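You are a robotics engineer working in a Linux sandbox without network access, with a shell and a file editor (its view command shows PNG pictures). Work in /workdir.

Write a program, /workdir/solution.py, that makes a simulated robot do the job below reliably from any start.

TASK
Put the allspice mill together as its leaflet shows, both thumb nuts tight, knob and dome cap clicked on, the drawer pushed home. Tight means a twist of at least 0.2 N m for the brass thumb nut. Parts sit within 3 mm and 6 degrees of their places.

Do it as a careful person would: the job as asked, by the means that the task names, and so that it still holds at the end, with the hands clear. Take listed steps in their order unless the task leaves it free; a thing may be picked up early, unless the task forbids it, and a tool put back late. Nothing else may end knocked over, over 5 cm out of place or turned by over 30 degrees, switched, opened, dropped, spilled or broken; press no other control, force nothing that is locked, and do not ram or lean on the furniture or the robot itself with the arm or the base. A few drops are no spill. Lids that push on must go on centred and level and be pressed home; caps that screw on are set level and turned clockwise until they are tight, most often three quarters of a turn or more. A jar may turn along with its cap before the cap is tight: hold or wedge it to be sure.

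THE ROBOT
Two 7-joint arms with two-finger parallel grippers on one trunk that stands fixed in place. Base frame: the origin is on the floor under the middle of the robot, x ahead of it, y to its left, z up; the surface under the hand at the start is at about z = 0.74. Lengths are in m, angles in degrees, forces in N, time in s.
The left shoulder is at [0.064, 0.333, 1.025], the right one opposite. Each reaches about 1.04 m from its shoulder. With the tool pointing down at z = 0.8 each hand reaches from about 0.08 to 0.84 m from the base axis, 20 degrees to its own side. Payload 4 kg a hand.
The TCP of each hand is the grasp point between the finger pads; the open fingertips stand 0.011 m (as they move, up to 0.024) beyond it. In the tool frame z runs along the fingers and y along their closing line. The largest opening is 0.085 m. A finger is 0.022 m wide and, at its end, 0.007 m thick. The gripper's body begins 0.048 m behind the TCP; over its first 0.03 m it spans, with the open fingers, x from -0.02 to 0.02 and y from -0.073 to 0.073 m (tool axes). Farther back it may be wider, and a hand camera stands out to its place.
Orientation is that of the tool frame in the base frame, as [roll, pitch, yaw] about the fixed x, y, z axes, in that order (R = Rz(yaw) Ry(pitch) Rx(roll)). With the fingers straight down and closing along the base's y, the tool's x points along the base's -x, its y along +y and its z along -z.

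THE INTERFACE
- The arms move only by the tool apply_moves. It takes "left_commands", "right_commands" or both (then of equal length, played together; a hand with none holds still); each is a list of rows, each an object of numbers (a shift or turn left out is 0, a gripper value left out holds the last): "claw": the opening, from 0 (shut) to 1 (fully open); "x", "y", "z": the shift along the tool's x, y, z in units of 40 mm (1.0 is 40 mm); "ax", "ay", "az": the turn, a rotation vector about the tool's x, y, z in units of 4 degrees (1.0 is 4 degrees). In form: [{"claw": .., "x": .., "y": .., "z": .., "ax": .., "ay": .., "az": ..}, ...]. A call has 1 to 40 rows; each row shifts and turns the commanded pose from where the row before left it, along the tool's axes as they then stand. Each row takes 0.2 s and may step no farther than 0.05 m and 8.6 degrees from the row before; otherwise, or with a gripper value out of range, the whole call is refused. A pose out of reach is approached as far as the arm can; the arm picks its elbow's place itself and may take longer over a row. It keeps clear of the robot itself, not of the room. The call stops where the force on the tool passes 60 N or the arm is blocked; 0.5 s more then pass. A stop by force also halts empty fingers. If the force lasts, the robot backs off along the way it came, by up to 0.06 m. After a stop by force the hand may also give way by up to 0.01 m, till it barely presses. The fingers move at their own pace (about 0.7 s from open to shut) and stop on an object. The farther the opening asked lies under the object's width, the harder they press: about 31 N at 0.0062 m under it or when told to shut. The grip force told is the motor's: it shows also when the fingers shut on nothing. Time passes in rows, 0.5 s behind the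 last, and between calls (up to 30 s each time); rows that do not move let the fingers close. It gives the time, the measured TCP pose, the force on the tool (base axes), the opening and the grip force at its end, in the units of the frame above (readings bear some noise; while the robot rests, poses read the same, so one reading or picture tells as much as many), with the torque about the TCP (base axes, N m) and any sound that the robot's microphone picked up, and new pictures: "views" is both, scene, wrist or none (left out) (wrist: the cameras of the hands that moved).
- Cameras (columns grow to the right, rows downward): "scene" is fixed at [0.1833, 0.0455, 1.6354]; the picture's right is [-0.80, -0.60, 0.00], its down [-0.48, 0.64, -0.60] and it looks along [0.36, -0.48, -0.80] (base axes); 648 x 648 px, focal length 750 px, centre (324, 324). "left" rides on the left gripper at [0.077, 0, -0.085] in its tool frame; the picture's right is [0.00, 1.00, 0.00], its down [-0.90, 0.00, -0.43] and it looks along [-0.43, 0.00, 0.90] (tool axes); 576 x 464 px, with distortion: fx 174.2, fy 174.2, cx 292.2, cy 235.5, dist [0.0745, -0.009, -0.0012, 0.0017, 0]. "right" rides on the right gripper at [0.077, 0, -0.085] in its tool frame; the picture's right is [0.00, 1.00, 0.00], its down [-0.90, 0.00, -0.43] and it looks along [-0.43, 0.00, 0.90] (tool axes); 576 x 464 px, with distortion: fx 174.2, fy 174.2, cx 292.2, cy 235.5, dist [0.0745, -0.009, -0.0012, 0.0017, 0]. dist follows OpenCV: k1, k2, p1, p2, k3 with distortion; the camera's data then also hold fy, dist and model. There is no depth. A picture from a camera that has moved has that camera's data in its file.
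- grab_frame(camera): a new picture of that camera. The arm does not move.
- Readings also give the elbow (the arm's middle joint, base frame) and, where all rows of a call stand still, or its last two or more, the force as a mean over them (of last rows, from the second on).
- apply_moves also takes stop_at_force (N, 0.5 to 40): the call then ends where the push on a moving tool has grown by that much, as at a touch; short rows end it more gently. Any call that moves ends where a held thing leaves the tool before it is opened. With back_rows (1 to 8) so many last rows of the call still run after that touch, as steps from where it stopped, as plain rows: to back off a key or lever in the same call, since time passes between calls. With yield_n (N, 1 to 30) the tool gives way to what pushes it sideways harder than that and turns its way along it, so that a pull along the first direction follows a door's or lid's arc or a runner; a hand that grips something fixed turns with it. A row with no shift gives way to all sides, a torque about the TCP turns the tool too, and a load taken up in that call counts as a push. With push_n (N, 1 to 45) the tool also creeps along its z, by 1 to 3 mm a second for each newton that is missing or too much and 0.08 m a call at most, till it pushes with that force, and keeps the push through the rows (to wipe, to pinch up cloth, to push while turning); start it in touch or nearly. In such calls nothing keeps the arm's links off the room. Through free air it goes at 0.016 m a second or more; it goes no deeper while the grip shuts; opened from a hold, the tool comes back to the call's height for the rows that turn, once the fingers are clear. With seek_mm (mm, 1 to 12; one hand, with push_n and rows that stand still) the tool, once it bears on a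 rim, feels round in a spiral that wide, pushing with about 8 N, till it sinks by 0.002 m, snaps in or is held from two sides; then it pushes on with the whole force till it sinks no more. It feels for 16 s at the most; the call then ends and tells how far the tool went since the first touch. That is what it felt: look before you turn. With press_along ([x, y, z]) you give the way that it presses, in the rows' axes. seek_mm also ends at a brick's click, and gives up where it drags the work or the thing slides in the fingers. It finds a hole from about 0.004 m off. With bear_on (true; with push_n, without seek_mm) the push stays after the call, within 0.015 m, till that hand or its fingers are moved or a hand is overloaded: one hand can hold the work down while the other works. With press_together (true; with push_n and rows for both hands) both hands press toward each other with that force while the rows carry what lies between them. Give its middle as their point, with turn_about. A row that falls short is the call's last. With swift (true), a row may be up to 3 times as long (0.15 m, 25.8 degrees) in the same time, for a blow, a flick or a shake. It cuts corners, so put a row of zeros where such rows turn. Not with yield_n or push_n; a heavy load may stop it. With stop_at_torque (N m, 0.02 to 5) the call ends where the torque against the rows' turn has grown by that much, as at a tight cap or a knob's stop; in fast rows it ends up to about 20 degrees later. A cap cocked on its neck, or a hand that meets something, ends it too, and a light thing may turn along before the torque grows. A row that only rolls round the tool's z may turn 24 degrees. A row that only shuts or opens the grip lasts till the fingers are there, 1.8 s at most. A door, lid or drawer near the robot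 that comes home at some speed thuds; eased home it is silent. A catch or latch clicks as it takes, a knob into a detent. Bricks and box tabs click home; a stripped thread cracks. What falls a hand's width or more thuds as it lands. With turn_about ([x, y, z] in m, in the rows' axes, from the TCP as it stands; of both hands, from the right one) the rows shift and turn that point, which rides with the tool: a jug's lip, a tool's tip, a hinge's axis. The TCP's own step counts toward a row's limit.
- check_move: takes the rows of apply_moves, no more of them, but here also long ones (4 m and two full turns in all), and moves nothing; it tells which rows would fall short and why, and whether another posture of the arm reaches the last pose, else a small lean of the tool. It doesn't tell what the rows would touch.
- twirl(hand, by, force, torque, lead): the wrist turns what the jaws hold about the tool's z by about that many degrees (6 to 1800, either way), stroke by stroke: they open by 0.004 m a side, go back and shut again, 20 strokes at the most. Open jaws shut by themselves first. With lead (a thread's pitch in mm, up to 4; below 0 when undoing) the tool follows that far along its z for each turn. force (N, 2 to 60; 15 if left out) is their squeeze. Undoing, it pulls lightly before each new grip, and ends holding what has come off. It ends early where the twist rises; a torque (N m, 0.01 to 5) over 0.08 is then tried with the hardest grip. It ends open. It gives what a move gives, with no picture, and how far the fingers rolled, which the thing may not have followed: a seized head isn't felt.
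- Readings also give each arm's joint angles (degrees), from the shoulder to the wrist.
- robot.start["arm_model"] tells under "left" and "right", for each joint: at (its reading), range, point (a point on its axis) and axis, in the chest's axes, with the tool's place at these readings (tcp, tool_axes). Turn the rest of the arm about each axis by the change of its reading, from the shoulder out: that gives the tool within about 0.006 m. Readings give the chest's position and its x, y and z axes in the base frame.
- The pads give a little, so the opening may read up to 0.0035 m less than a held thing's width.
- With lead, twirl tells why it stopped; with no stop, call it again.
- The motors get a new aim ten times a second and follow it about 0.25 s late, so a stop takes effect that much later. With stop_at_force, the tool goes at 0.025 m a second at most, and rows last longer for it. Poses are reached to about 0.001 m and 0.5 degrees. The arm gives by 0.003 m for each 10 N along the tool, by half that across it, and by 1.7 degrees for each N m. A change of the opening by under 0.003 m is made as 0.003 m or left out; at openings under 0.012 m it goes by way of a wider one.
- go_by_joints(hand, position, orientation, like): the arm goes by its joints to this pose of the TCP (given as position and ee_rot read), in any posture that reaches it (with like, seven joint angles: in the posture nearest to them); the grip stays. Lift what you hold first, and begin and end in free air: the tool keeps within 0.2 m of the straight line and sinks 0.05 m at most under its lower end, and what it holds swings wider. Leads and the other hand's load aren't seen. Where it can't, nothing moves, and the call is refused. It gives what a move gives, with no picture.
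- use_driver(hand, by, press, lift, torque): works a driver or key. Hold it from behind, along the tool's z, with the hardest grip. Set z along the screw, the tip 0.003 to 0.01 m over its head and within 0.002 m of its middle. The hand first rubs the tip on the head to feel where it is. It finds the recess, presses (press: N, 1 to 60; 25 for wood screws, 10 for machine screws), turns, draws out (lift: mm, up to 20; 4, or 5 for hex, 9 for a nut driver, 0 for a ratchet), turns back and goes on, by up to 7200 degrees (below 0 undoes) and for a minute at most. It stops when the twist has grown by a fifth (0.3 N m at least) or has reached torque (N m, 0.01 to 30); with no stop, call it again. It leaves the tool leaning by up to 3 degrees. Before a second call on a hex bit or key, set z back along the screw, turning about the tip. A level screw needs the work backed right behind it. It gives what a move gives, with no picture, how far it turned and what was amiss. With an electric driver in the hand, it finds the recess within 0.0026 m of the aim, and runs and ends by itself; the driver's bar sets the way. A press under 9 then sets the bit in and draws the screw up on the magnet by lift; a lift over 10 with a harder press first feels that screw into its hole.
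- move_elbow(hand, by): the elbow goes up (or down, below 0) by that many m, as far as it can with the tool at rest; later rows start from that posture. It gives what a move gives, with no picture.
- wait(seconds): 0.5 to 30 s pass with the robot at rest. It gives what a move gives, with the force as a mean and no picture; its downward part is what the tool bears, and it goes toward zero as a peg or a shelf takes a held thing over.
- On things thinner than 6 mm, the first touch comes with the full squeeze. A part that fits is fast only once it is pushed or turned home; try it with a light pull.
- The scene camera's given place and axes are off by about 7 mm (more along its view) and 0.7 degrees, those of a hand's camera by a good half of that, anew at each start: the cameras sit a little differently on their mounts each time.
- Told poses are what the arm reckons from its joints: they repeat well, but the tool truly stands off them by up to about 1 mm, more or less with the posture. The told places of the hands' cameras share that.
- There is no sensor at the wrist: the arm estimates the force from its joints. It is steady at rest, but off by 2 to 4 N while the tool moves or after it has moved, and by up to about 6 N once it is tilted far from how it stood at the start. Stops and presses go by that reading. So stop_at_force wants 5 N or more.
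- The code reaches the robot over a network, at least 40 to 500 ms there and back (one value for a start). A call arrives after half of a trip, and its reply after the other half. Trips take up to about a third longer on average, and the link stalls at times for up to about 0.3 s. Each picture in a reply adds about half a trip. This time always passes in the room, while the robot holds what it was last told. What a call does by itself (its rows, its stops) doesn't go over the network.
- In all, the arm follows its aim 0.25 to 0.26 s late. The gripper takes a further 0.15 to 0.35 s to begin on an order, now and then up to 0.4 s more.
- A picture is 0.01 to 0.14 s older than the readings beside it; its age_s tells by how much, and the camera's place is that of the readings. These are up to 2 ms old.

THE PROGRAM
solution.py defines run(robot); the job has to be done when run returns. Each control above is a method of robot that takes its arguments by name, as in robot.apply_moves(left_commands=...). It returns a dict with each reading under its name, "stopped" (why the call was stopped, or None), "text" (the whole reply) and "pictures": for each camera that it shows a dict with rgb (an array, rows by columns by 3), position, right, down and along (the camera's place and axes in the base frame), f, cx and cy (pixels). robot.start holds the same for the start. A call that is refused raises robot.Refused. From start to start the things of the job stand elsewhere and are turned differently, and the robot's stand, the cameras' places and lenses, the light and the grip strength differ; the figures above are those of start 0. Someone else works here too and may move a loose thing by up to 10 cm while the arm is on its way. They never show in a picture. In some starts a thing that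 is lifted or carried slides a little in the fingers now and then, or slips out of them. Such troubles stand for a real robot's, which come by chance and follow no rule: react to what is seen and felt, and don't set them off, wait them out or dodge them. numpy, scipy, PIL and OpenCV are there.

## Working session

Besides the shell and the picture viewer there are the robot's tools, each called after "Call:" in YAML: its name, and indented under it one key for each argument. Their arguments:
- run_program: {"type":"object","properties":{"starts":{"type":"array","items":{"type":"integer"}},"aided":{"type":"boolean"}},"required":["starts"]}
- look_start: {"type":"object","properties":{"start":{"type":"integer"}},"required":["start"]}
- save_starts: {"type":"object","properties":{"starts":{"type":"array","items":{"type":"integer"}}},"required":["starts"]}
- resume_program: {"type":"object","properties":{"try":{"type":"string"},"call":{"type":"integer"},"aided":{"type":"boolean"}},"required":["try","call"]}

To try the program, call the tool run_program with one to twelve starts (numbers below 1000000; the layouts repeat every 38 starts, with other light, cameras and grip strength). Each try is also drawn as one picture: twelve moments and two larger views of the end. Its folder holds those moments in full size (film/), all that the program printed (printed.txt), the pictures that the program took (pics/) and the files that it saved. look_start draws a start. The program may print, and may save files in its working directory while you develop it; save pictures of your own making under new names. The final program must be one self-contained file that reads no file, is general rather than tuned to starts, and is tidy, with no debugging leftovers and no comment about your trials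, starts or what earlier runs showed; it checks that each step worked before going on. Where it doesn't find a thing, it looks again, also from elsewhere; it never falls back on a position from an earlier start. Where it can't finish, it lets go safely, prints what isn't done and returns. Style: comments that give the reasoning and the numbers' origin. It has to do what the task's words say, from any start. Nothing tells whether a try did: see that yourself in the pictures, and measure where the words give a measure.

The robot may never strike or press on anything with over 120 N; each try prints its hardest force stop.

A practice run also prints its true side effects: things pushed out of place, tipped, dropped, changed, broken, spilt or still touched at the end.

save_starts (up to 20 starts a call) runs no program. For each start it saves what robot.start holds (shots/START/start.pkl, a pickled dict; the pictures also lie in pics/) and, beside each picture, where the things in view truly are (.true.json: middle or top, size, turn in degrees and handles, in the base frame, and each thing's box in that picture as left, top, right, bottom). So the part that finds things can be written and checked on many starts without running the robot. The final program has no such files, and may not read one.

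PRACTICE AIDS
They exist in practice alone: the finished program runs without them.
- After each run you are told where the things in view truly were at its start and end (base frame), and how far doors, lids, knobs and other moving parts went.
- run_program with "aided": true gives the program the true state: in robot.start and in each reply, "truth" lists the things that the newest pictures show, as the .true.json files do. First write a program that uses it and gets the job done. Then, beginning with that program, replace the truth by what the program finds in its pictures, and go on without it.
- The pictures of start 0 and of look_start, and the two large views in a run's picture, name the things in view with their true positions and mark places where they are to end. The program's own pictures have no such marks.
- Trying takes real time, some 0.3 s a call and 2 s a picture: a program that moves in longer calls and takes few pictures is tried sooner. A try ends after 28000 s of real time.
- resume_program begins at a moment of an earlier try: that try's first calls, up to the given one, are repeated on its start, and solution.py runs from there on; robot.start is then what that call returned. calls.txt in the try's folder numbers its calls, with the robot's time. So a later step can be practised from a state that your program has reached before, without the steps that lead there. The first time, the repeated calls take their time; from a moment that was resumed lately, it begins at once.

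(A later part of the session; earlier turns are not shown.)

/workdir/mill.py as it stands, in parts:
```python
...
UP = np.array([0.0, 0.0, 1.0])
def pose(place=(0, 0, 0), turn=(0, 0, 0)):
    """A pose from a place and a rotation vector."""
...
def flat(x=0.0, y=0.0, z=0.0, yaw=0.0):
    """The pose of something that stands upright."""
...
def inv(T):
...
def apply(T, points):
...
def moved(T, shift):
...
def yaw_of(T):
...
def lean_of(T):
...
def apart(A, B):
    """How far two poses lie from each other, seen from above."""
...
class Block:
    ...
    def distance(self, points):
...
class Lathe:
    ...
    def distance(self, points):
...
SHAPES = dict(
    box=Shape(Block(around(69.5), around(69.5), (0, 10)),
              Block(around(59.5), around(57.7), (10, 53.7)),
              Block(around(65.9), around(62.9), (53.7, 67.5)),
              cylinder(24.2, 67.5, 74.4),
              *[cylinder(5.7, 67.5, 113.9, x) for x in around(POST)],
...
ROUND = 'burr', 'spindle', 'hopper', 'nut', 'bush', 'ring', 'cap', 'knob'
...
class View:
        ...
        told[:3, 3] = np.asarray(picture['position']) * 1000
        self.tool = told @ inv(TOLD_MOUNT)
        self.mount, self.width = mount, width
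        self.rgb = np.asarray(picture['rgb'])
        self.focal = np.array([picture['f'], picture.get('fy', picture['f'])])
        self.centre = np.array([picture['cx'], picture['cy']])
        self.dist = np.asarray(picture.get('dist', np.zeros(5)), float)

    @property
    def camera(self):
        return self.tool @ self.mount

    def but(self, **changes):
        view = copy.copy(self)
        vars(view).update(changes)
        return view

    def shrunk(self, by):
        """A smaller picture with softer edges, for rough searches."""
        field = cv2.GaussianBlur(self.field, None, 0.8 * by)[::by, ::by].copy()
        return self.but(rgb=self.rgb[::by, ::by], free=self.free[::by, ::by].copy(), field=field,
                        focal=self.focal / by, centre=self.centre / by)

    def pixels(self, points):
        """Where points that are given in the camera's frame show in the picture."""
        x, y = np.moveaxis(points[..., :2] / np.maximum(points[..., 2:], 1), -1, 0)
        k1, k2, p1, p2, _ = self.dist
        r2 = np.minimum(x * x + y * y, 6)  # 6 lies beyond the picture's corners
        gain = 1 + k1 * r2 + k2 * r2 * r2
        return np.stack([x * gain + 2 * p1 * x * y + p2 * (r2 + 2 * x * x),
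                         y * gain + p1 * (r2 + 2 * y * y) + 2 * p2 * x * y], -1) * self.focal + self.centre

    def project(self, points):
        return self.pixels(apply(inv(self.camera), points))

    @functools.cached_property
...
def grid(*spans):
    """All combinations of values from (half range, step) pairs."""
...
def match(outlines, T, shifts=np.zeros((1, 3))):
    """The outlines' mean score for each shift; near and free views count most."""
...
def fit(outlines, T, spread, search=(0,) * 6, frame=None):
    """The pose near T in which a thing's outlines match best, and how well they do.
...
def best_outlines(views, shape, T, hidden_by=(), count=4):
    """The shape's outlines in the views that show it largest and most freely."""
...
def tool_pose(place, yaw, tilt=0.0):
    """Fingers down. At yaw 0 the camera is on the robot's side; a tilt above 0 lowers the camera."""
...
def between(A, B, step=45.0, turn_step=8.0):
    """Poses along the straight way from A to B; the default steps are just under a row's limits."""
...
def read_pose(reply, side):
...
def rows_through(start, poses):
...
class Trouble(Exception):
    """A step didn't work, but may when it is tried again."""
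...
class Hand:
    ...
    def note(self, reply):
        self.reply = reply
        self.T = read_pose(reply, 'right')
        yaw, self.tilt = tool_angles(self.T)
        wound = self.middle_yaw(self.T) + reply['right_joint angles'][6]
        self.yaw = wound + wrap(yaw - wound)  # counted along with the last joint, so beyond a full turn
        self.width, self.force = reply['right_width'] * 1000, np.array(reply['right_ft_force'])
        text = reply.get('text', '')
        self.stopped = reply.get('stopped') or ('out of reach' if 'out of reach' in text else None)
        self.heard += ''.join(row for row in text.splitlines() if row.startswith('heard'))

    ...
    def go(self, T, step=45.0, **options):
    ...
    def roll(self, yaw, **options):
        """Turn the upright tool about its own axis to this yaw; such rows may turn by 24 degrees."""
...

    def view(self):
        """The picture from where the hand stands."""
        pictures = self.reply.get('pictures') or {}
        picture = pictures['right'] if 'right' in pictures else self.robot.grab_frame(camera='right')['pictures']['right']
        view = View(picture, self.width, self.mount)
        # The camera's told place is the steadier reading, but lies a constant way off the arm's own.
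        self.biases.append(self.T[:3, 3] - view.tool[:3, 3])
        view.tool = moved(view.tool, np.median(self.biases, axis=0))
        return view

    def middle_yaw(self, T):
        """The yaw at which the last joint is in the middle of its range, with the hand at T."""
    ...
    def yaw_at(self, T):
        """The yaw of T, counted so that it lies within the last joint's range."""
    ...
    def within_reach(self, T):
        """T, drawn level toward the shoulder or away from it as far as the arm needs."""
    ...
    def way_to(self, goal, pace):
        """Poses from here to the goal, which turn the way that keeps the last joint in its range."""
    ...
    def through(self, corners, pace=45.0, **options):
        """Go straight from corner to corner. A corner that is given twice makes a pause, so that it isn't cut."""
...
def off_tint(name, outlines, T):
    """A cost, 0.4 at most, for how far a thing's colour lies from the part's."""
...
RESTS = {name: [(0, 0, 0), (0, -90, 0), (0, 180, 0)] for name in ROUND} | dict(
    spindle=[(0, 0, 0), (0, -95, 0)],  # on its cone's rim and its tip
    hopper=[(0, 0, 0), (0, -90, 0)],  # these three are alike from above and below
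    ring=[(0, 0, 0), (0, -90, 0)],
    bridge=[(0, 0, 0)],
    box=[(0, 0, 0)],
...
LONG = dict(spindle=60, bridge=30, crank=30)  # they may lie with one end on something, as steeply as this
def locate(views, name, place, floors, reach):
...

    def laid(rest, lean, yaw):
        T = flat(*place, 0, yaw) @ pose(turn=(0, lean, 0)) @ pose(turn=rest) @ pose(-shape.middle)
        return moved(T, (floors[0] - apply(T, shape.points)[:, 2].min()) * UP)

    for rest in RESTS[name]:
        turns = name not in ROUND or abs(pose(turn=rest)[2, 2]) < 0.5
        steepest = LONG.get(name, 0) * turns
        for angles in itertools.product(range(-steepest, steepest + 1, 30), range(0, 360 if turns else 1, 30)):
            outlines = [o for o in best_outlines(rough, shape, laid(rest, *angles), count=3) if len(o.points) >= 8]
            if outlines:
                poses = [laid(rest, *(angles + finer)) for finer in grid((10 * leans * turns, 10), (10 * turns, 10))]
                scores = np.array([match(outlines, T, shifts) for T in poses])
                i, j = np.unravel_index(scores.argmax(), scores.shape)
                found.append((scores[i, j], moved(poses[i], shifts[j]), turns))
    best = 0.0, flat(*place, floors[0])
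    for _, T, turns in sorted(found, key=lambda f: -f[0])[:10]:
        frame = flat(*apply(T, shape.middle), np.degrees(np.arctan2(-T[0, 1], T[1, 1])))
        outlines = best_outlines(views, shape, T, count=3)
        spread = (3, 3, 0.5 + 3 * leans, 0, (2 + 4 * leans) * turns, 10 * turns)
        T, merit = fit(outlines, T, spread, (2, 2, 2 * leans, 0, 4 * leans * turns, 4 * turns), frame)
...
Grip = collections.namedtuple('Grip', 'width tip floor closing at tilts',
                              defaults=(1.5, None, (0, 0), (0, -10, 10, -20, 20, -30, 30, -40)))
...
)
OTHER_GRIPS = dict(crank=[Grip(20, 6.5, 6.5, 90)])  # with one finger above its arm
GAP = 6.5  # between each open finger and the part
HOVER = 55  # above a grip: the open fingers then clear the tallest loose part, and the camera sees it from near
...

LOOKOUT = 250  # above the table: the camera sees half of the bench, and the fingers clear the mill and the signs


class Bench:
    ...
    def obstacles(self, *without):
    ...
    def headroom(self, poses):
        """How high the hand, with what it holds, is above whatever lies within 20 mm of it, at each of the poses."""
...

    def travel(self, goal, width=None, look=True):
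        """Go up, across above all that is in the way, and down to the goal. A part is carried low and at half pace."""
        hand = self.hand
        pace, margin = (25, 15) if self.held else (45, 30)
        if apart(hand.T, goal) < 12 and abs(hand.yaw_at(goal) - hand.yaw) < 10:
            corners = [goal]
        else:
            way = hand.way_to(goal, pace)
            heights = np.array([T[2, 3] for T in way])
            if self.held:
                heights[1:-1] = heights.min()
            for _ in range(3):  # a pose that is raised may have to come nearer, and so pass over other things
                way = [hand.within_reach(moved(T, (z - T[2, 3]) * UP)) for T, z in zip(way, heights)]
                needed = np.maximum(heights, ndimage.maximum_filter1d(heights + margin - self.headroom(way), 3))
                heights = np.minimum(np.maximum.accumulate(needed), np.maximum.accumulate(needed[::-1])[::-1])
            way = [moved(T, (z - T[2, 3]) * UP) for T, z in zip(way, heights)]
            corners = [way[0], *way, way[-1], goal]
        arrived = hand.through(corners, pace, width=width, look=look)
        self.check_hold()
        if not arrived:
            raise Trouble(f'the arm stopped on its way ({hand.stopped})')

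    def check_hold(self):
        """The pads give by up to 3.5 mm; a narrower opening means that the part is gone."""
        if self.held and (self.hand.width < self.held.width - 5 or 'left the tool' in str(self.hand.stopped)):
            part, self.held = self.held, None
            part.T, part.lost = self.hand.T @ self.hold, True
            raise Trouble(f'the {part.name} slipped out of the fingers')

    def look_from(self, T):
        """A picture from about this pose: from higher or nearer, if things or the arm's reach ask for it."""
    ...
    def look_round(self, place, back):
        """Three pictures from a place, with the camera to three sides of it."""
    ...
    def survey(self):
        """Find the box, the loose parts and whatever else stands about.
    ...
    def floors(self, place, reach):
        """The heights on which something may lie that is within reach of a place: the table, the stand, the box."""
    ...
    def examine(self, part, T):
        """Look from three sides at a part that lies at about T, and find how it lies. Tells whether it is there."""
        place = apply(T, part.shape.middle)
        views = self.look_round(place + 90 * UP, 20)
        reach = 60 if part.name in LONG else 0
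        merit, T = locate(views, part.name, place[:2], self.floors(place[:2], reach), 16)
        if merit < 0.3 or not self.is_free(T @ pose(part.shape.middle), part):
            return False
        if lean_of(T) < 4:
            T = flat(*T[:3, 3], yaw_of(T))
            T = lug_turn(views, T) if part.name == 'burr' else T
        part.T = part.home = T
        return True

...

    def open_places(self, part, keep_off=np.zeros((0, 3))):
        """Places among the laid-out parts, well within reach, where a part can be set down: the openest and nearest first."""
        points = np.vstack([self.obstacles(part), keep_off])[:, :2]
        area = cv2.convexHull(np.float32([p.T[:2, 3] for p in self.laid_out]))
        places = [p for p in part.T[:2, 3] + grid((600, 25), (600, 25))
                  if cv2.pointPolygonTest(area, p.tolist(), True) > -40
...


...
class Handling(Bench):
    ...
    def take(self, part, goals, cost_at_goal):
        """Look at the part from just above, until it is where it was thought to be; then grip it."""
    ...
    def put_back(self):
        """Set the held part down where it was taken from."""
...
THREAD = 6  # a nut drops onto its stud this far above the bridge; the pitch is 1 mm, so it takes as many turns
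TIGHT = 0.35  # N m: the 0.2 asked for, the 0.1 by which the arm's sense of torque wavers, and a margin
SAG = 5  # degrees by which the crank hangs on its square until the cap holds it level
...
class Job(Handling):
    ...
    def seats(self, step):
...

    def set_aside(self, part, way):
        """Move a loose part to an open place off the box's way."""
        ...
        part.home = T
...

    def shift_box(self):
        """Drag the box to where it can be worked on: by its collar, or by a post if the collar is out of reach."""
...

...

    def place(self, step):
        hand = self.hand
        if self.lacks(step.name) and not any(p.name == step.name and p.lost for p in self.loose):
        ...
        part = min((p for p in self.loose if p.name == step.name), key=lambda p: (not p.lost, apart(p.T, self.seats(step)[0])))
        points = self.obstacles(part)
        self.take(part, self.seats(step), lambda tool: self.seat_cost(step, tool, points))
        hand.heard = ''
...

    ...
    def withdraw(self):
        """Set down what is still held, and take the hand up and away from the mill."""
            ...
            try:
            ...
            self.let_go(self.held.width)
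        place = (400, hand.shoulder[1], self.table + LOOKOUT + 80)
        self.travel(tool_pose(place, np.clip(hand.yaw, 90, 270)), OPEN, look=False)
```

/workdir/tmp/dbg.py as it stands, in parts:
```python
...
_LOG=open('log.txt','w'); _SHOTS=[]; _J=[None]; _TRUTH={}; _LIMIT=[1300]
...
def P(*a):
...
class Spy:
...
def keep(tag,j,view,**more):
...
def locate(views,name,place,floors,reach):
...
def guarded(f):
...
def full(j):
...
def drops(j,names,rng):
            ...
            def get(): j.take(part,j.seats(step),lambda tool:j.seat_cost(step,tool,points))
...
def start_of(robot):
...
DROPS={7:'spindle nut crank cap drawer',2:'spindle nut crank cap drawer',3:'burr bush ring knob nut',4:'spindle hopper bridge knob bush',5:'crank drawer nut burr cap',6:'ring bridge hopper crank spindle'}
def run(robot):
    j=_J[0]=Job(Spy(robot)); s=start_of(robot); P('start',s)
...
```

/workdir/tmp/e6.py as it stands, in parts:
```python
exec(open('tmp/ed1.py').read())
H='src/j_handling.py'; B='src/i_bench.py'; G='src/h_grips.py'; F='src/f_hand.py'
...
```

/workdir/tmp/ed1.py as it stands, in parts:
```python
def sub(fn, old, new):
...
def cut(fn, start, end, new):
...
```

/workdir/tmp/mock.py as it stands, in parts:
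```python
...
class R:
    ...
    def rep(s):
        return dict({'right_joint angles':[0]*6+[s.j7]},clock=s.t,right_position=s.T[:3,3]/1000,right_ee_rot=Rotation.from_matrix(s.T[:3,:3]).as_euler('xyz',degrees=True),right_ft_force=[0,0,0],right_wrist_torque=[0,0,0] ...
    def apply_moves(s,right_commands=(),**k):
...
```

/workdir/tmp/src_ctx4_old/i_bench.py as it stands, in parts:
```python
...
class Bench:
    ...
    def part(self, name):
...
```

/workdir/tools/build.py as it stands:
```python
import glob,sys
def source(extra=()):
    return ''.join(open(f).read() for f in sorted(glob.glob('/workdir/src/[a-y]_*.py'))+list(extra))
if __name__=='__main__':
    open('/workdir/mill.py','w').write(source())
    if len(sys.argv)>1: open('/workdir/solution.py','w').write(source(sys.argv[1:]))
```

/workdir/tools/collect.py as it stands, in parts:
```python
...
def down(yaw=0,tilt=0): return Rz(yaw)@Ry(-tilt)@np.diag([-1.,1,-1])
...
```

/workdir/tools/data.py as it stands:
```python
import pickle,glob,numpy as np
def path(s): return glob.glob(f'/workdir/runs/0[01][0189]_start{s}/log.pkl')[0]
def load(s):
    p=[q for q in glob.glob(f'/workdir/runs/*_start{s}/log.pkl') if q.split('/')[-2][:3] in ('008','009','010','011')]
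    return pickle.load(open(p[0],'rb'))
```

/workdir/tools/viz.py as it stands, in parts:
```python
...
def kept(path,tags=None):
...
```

View /workdir/tmp/m.png

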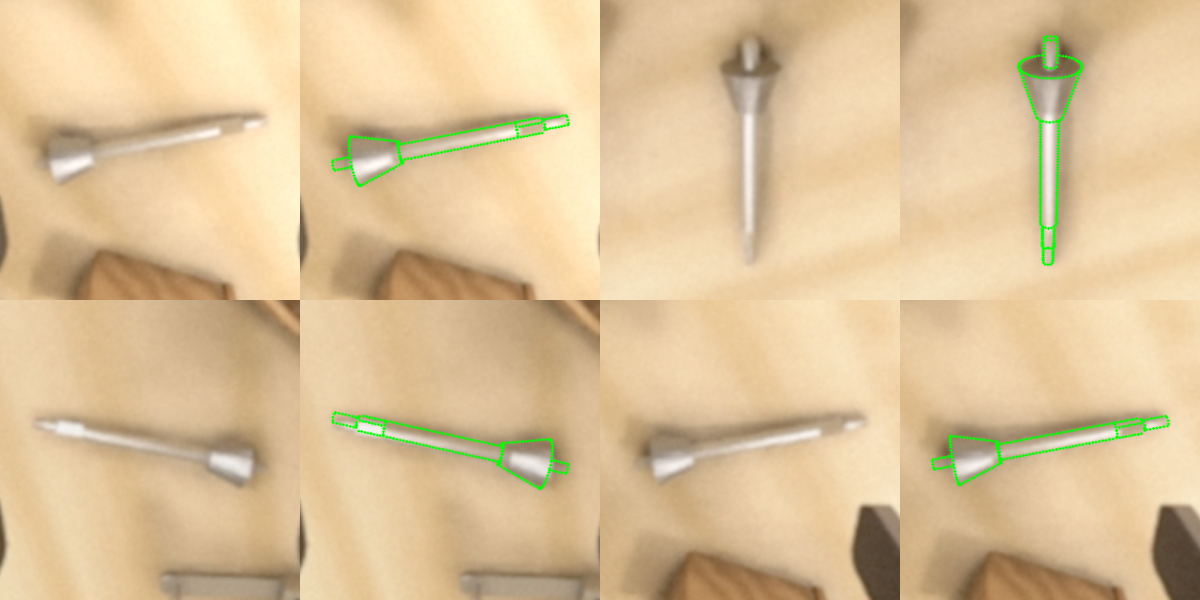

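```bash
cd /workdir && export OMP_NUM_THREADS=1 OPENBLAS_NUM_THREADS=1 && cat > tmp/s8.py <<'E'
import sys; sys.path.insert(0,'tools')
from viz import *
import time,glob
def locate2(views, name, place, floors, reach, verbose=False):
    shape, found, leans = SHAPES[name], [], name in LONG
    step, rough = 2 + leans, [view.shrunk(1 + leans) for view in views]
    shifts = np.array([(*xy, floor - floors[0]) for xy in grid((reach, step), (reach, step)) for floor in floors])

    def laid(rest, lean, yaw):
        T = flat(*place, 0, yaw) @ pose(turn=(0, lean, 0)) @ pose(turn=rest) @ pose(-shape.middle)
        return moved(T, (floors[0] - apply(T, shape.points)[:, 2].min()) * UP)

    for rest in RESTS[name]:
        turns = name not in ROUND or abs(pose(turn=rest)[2, 2]) < 0.5
        steepest = LONG.get(name, 0) * turns
        for lean, yaw in itertools.product(range(-steepest, steepest + 1, 30), range(0, 360 if turns else 1, 30)):
            outlines = [o for o in best_outlines(rough, shape, laid(rest, lean, yaw), count=3) if len(o.points) >= 8]
            for more in (-10, 0, 10) if steepest and outlines else [0] * bool(outlines):
                level = steepest and lean + more == 0
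                poses = [laid(rest, lean + more, yaw + finer) for finer, in grid((12 * turns, 6 if level else 10))]
                scores = np.array([match(outlines, T, shifts) for T in poses])
                i, j = np.unravel_index(scores.argmax(), scores.shape)
                found.append((scores[i, j], moved(poses[i], shifts[j]), turns))
    best = 0.0, flat(*place, floors[0])
    for sc, T0, turns in sorted(found, key=lambda f: -f[0])[:10]:
        T=T0
        frame = flat(*apply(T, shape.middle), np.degrees(np.arctan2(-T[0, 1], T[1, 1])))
        outlines = best_outlines(views, shape, T, count=3)
        spread = (3, 3, 0.5 + 3 * leans, 0, (2 + 4 * leans) * turns, 10 * turns)
        T, merit = fit(outlines, T, spread, (2, 2, 2 * leans, 0, 4 * leans * turns, 4 * turns), frame)
        sunk = max(floors[0] - 1.5 - apply(T, shape.points)[:, 2].min(), 0)  # into the table, which cannot be
        if verbose: print('   %.3f'%sc,apply(T0,shape.middle),'%.0f %.0f'%(lean_of(T0),np.degrees(np.arctan2(T0[1,2],T0[0,2]))),'-> %.2f'%merit,apply(T,shape.middle),'%.0f'%lean_of(T))
        if merit:
            best = max(best, (merit * (1 - off_tint(name, outlines, T)) - sunk / 20, T), key=lambda b: b[0])
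    return best
if __name__=='__main__':
  shape=SHAPES['spindle']
  for d in [d for d in kept('runs/024_start7',('examine',)) if d['name']=='spindle'][3:]:
    t=[t for t in d['truth'] if t['name']=='burr spindle'][0]; c=np.array(t['centre'])*1000
    place=apply(d['guess'],shape.middle); print('truth',c,'guess',place)
    t0=time.process_time(); m,T=locate2(d['view'],'spindle',place[:2],[d['table']],16,True); print(m,apply(T,shape.middle),time.process_time()-t0)
E
python3 tmp/s8.py
```

```text
truth [ 437. -500.  748.] guess [ 435.98 -499.84  752.08]
   0.291 [ 435.98 -499.84  747.11] 95 156 -> 0.43 [ 436.43 -499.73  746.35] 96
   0.234 [ 450.98 -508.84  766.19] 115 160 -> 0.29 [ 452.52 -508.16  765.08] 116
   0.232 [ 429.98 -496.84  747.11] 95 -24 -> 0.24 [ 429.4  -497.58  750.12] 93
   0.219 [ 441.98 -505.84  756.68] 105 160 -> 0.24 [ 443.09 -508.21  754.99] 109
   0.204 [ 432.98 -496.84  756.68] 105 -20 -> 0.24 [ 431.09 -498.88  756.7 ] 103
   0.201 [ 432.98 -502.84  755.48] 85 160 -> 0.28 [ 434.39 -501.84  751.35] 90
   0.200 [ 429.98 -496.84  755.48] 85 -30 -> 0.21 [ 428.91 -497.87  754.79] 82
   0.200 [ 426.98 -499.84  747.11] 95 -12 -> 0.24 [ 426.74 -498.83  746.04] 92
   0.188 [ 441.98 -496.84  747.11] 95 168 -> 0.22 [ 441.91 -497.    745.68] 97
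   0.174 [ 450.98 -502.84  774.87] 125 160 -> 0.26 [ 452.93 -504.23  774.67] 121
0.4275175759580845 [ 436.43 -499.73  746.35] 4.31555439
truth [ 437. -500.  748.] guess [ 457.5  -508.42  753.83]
   0.243 [ 454.5  -511.42  766.19] 115 160 -> 0.26 [ 454.25 -512.94  763.02] 119
   0.240 [ 457.5  -508.42  756.68] 105 160 -> 0.31 [ 457.12 -507.73  753.51] 101
   0.238 [ 454.5  -514.42  747.11] 95 150 -> 0.28 [ 455.37 -515.5   744.94] 97
   0.207 [ 463.5  -511.42  774.87] 125 160 -> 0.23 [ 465.23 -509.73  772.65] 129
   0.193 [ 460.5  -505.42  747.11] 95 168 -> 0.25 [ 459.26 -505.48  747.19] 99
   0.189 [ 454.5  -514.42  755.48] 85 150 -> 0.21 [ 454.01 -513.22  754.36] 88
   0.183 [ 442.5  -499.42  747.11] 95 -36 -> 0.20 [ 442.48 -499.54  746.03] 96
   0.182 [ 466.5  -502.42  756.68] 105 170 -> 0.21 [ 465.33 -502.67  755.88] 107
   0.174 [ 451.5  -502.42  755.48] 85 -30 -> 0.22 [ 452.17 -501.88  753.34] 82
   0.165 [ 469.5  -505.42  766.19] 115 170 -> 0.19 [ 469.76 -505.42  768.74] 115
0.31091950512124816 [ 457.12 -507.73  753.51] 4.889703700999999
truth [ 490. -522.  748.] guess [ 510.65 -530.1   753.2 ]
   0.260 [ 495.65 -524.1   747.11] 95 156 -> 0.32 [ 493.96 -523.63  746.18] 97
   0.248 [ 513.65 -530.1   756.68] 105 160 -> 0.32 [ 510.27 -531.52  754.31] 102
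   0.245 [ 507.65 -530.1   766.19] 115 160 -> 0.31 [ 508.02 -529.84  765.02] 111
   0.206 [ 516.65 -527.1   747.11] 95 168 -> 0.24 [ 513.54 -528.52  744.83] 97
   0.206 [ 510.65 -530.1   755.48] 85 160 -> 0.25 [ 510.71 -528.04  757.97] 92
   0.205 [ 516.65 -533.1   774.87] 125 160 -> 0.28 [ 515.92 -533.18  773.6 ] 127
   0.200 [ 495.65 -524.1   747.11] 95 -18 -> 0.24 [ 494.72 -522.6   746.29] 94
   0.186 [ 495.65 -524.1   747.11] 95 -12 -> 0.27 [ 494.65 -522.82  746.12] 95
   0.184 [ 519.65 -524.1   756.68] 105 170 -> 0.23 [ 517.45 -523.99  754.81] 109
   0.183 [ 504.65 -524.1   755.48] 85 -30 -> 0.23 [ 504.61 -525.46  756.31] 89
0.3173659376808118 [ 510.27 -531.52  754.31] 4.545711262999999
```

```bash
cd /workdir && export OMP_NUM_THREADS=1 OPENBLAS_NUM_THREADS=1 && cp -r src tmp/src_ctx6_old && cat tmp/ed1.py && cat > tmp/e10.py <<'E'
exec(open('tmp/ed1.py').read())
sub('g_recognise','''        for angles in itertools.product(range(-steepest, steepest + 1, 30), range(0, 360 if turns else 1, 30)):
            outlines = [o for o in best_outlines(rough, shape, laid(rest, *angles), count=3) if len(o.points) >= 8]
            if outlines:
                poses = [laid(rest, *(angles + finer)) for finer in grid((10 * leans * turns, 10), (10 * turns, 10))]
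''','''        for lean, yaw in itertools.product(range(-steepest, steepest + 1, 10), range(0, 360 if turns else 1, 30)):
            outlines = [o for o in best_outlines(rough, shape, laid(rest, lean, yaw), count=3) if len(o.points) >= 8]
            if outlines:
                poses = [laid(rest, lean, yaw + finer) for finer, in grid((12 * turns, 6 if leans else 10))]
''')
sub('i_bench','''        reach = 60 if part.name in LONG else 0
        merit, T = locate(views, part.name, place[:2], self.floors(place[:2], reach), 16)
''','''        long = part.name in LONG
        merit, T = locate(views, part.name, place[:2], self.floors(place[:2], 60 * long), 16 + 8 * long)
''')
# posture
sub('f_hand','''        wound = self.middle_yaw(self.T) + reply['right_joint angles'][6]
''','''        self.joints = reply['right_joint angles']
        wound = self.middle_yaw(self.T) + self.joints[6]
''')
sub('f_hand','''    def view(self):
''','''    @property
    def flipped(self):
        """Whether the shoulder or the wrist has passed its straight position, after which other joints soon end."""
        return self.joints[1] < -10 or self.joints[5] < 0 and abs(self.joints[4]) > 90 and abs(self.tilt) < 30

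    def unwind(self, height):
        """Go by the joints to the usual posture, with the elbow up. The hand swings wide, so it first rises."""
        for _ in range(3):
            if self.through([moved(self.T, (height - self.T[2, 3]) * UP)]):
                break
            self.roll(self.yaw - np.clip(self.joints[6], -45, 45))
        place = [0.48, self.shoulder[1] / 1000, height / 1000]
        try:
            self.note(self.robot.go_by_joints(hand='right', position=place, orientation=[180, 0, 0], like=[0, 17, 0, 85, 0, 78, 0]))
        except self.robot.Refused as refusal:
            raise Trouble(f"the arm's posture can't be changed ({refusal})") from refusal
        self.aim = self.T

    def view(self):
''')
cut('i_bench','    def travel(self','    def check_hold','''    def route(self, goal, pace, margin):
        """The corners of a way to the goal: up, across with this margin above all that stands there, and down."""
        hand = self.hand
        if apart(hand.T, goal) < 12 and abs(hand.yaw_at(goal) - hand.yaw) < 10:
            return [goal]
        way = hand.way_to(goal, pace)
        heights = np.array([T[2, 3] for T in way])
        if self.held:
            heights[1:-1] = heights.min()
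        for _ in range(3):  # a pose that is raised may have to come nearer, and so pass over other things
            way = [hand.within_reach(moved(T, (z - T[2, 3]) * UP)) for T, z in zip(way, heights)]
            needed = np.maximum(heights, ndimage.maximum_filter1d(heights + margin - self.headroom(way), 3))
            heights = np.minimum(np.maximum.accumulate(needed), np.maximum.accumulate(needed[::-1])[::-1])
        way = [moved(T, (z - T[2, 3]) * UP) for T, z in zip(way, heights)]
        return [way[0], *way, way[-1], goal]

    def travel(self, goal, width=None, look=True):
        """Go to the goal, if need be by way of a better posture. A part is carried low and at half pace."""
        hand = self.hand
        pace, margin = (25, 15) if self.held else (45, 30)
        for again in (False, True):
            arrived = hand.through(self.route(goal, pace, margin), pace, width=width, look=look)
            self.check_hold()
            if again or not (hand.flipped or hand.stopped == 'out of reach'):
                break
            hand.unwind(self.table + ALOFT)
        if not arrived:
            raise Trouble(f'the arm stopped on its way ({hand.stopped})')

''')
sub('i_bench','''the fingers clear the mill and the signs
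''','''the fingers clear the mill and the signs
ALOFT = 330  # above the table: even a hand that sinks by 50 mm clears the leaflet, which is 265 mm tall
''')
sub('k_job','self.table + LOOKOUT + 80','self.table + ALOFT')
sub('k_job','(400, hand.shoulder[1]','(450, hand.shoulder[1]')
# crowded parts
sub('h_grips','''OTHER_GRIPS = dict(crank=[Grip(20, 6.5, 6.5, 90)])  # with one finger above its arm
''','''OTHER_GRIPS = dict(crank=[Grip(20, 6.5, 6.5, 90)], burr=[Grip(40, 9, 8.5)])  # with a finger above the arm or a lug
''')
cut('k_job','    def set_aside','    def shift_box','''    def set_aside(self, part, way=()):
        """Move a loose part to an open place, off the way that the box is to go."""
        square = np.insert(grid((80, 16), (80, 16)), 2, 0, axis=1)
        T = flat(*self.open_places(part, [apply(B, square) for B in way])[0], self.table, yaw_of(part.T))
        self.take(part, [T], self.hand.strain)
        part.home = T
        self.put_back()

''')
sub('i_bench','keep_off=np.zeros((0, 3))):','keep_off=()):')
sub('i_bench','np.vstack([self.obstacles(part), keep_off])','np.vstack([self.obstacles(part), *keep_off])')
sub('k_job','''    def place(self, step):
''','''    def make_room(self, part):
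        """If a part has twice not been gripped, take away a loose neighbour that leaves no room for a finger."""
        gaps = [(part.shape.distance(apply(inv(part.T), other.points)).min(), i) for i, other in enumerate(self.loose)
                if other is not part and not other.lost and other.name != 'spindle']
        if len(part.misses) > 1 and not part.lost and gaps and min(gaps)[0] < 25:
            part.misses = []
            self.set_aside(self.loose[min(gaps)[1]])

    def place(self, step):
''')
sub('k_job','''        points = self.obstacles(part)
        self.take(part, self.seats(step)''','''        self.make_room(part)
        points = self.obstacles(part)
        self.take(part, self.seats(step)''')
sub('k_job','TIGHT = 0.35 ','TIGHT = 0.4 ')
E
python3 tmp/e10.py && python3 - <<'E'
s=open('/workdir/tmp/dbg.py').read()
i=s.index('def run(robot):')
s=s[:i]+'''def probe(j):
    left = read_pose(j.hand.robot.start, 'left')
    j.hand.robot.apply_moves(left_commands=rows_through(left, between(left, tool_pose((350, 300, 1120), 0))))
    j.survey()
    for x in (570,510):
        keep('extra',j,[j.look_from(tool_pose((x,y,990),90)) for y in (-130,-40,50,140)])
    if s0 in (5,6,7):
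        j.travel(tool_pose((456,-581,890),148,35),look=False); j.travel(tool_pose((470,-579,830),118,-55),look=False)
        j.look_round(np.array([475,-596,875]),20)
        j.travel(tool_pose((430,-400,860),200,-55),look=False); j.look_round(np.array([430,-400,875]),20)
    j.withdraw()
def run(robot):
    j=_J[0]=Job(Spy(robot)); s=globals()['s0']=start_of(robot); P('start',s)
    guarded(lambda:probe(j) if MODE=='probe' else drops(j,DROPS[s].split(),np.random.default_rng(s)) if s in DROPS else full(j))
    P('end cpu %.0f'%_time.process_time()); _LOG.close()
MODE='probe'
'''
open('/workdir/tmp/dbg.py','w').write(s)
m=open('/workdir/tmp/mock.py').read()
m=m.replace("[0]*6+[s.j7]","[0,20,0,90,0,70,s.j7]")
open('/workdir/tmp/mock.py','w').write(m)
E
python3 tools/build.py tmp/dbg.py && timeout 400 python3 tmp/mock.py 700; tail -5 /tmp/mock/log.txt | cut -c1-200
```

```text
def sub(fn, old, new):
    s=open(fn).read()
    assert s.count(old)==1, (fn, s.count(old), old)
    open(fn,'w').write(s.replace(old,new))
def cut(fn, start, end, new):
    s=open(fn).read(); a=s.index(start); b=s.index(end,a) if end else len(s)
    open(fn,'w').write(s[:a]+new+s[b:])
  File "/workdir/solution.py", line 2052, in g
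    if (rep.get('clock') or 0)>_LIMIT[0]: raise TimeUp()
                                          ^^^^^^^^^^^^^^
solution.TimeUp
698 end cpu 71Traceback (most recent call last):
  File "/workdir/tmp/e10.py", line 2, in <module>
    sub('g_recognise','''        for angles in itertools.product(range(-steepest, steepest + 1, 30), range(0, 360 if turns else 1, 30)):
    ~~~^^^^^^^^^^^^^^^^^^^^^^^^^^^^^^^^^^^^^^^^^^^^^^^^^^^^^^^^^^^^^^^^^^^^^^^^^^^^^^^^^^^^^^^^^^^^^^^^^^^^^^^^^^^^^^^^^^^^^^^^^^^^^^^^^
                outlines = [o for o in best_outlines(rough, shape, laid(rest, *angles), count=3) if len(o.points) >= 8]
                ^^^^^^^^^^^^^^^^^^^^^^^^^^^^^^^^^^^^^^^^^^^^^^^^^^^^^^^^^^^^^^^^^^^^^^^^^^^^^^^^^^^^^^^^^^^^^^^^^^^^^^^
    ...<5 lines>...
                    poses = [laid(rest, lean, yaw + finer) for finer, in grid((12 * turns, 6 if leans else 10))]
                    ^^^^^^^^^^^^^^^^^^^^^^^^^^^^^^^^^^^^^^^^^^^^^^^^^^^^^^^^^^^^^^^^^^^^^^^^^^^^^^^^^^^^^^^^^^^^
    ''')
    ^^^^
  File "<string>", line 2, in sub
FileNotFoundError: [Errno 2] No such file or directory: 'g_recognise'
Traceback (most recent call last):
  File "/workdir/tmp/mock.py", line 2, in <module>
    import solution as S, numpy as np
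  File "/workdir/solution.py", line 8, in <module>
    from scipy import ndimage
  File "/workdir/tmp/nt.py", line 3, in <module>
    L=open(f'runs/{f}/log.txt').read().split('\n'); out=[]
      ~~~~^^^^^^^^^^^^^^^^^^^^^
FileNotFoundError: [Errno 2] No such file or directory: 'runs/700/log.txt'
```

```bash
cd /workdir && export OMP_NUM_THREADS=1 OPENBLAS_NUM_THREADS=1 && mv tmp/nt.py tmp/nuttq.py && cat > tmp/ed1.py <<'E'
def _p(fn): return fn if '/' in fn else f'/workdir/src/{fn}.py'
def sub(fn, old, new):
    fn=_p(fn); s=open(fn).read()
    assert s.count(old)==1, (fn, s.count(old), old)
    open(fn,'w').write(s.replace(old,new))
def cut(fn, start, end, new):
    fn=_p(fn); s=open(fn).read(); a=s.index(start); b=s.index(end,a) if end else len(s)
    open(fn,'w').write(s[:a]+new+s[b:])
E
python3 tmp/e10.py && python3 - <<'E'
s=open('/workdir/tmp/dbg.py').read()
i=s.index('def run(robot):')
s=s[:i]+'''def probe(j):
    left = read_pose(j.hand.robot.start, 'left')
    j.hand.robot.apply_moves(left_commands=rows_through(left, between(left, tool_pose((350, 300, 1120), 0))))
    j.survey()
    for x in (570,510):
        keep('extra',j,[j.look_from(tool_pose((x,y,990),90)) for y in (-130,-40,50,140)])
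    if s0 in (5,6,7):
        j.travel(tool_pose((456,-581,890),148,35),look=False); j.travel(tool_pose((470,-579,830),118,-55),look=False)
        j.look_round(np.array([475,-596,875]),20)
        j.travel(tool_pose((430,-400,860),200,-55),look=False); j.look_round(np.array([430,-400,875]),20)
    j.withdraw()
def run(robot):
    j=_J[0]=Job(Spy(robot)); s=globals()['s0']=start_of(robot); P('start',s)
    guarded(lambda:probe(j) if MODE=='probe' else drops(j,DROPS[s].split(),np.random.default_rng(s)) if s in DROPS else full(j))
    P('end cpu %.0f'%_time.process_time()); _LOG.close()
MODE='probe'
'''
open('/workdir/tmp/dbg.py','w').write(s)
m=open('/workdir/tmp/mock.py').read()
m=m.replace("[0]*6+[s.j7]","[0,20,0,90,0,70,s.j7]")
open('/workdir/tmp/mock.py','w').write(m)
E
python3 tools/build.py tmp/dbg.py && timeout 400 python3 tmp/mock.py 700 2>&1 | tail -5; tail -3 /tmp/mock/log.txt | cut -c1-200
```

```text
maxrss MB 214.26953125
    #29 74.60000000000036 apply_moves n=15 claw=85 {} -> [ 450.   -335.08 1069.52] [180.  -0. -90.] F [0, 0, 0] T [0, 0, 0] w 0.085 None J [  0  20   0  90   0  70 -60] heard: snap
74.60000000000036 ['heard: snap']
75 end cpu 19
```

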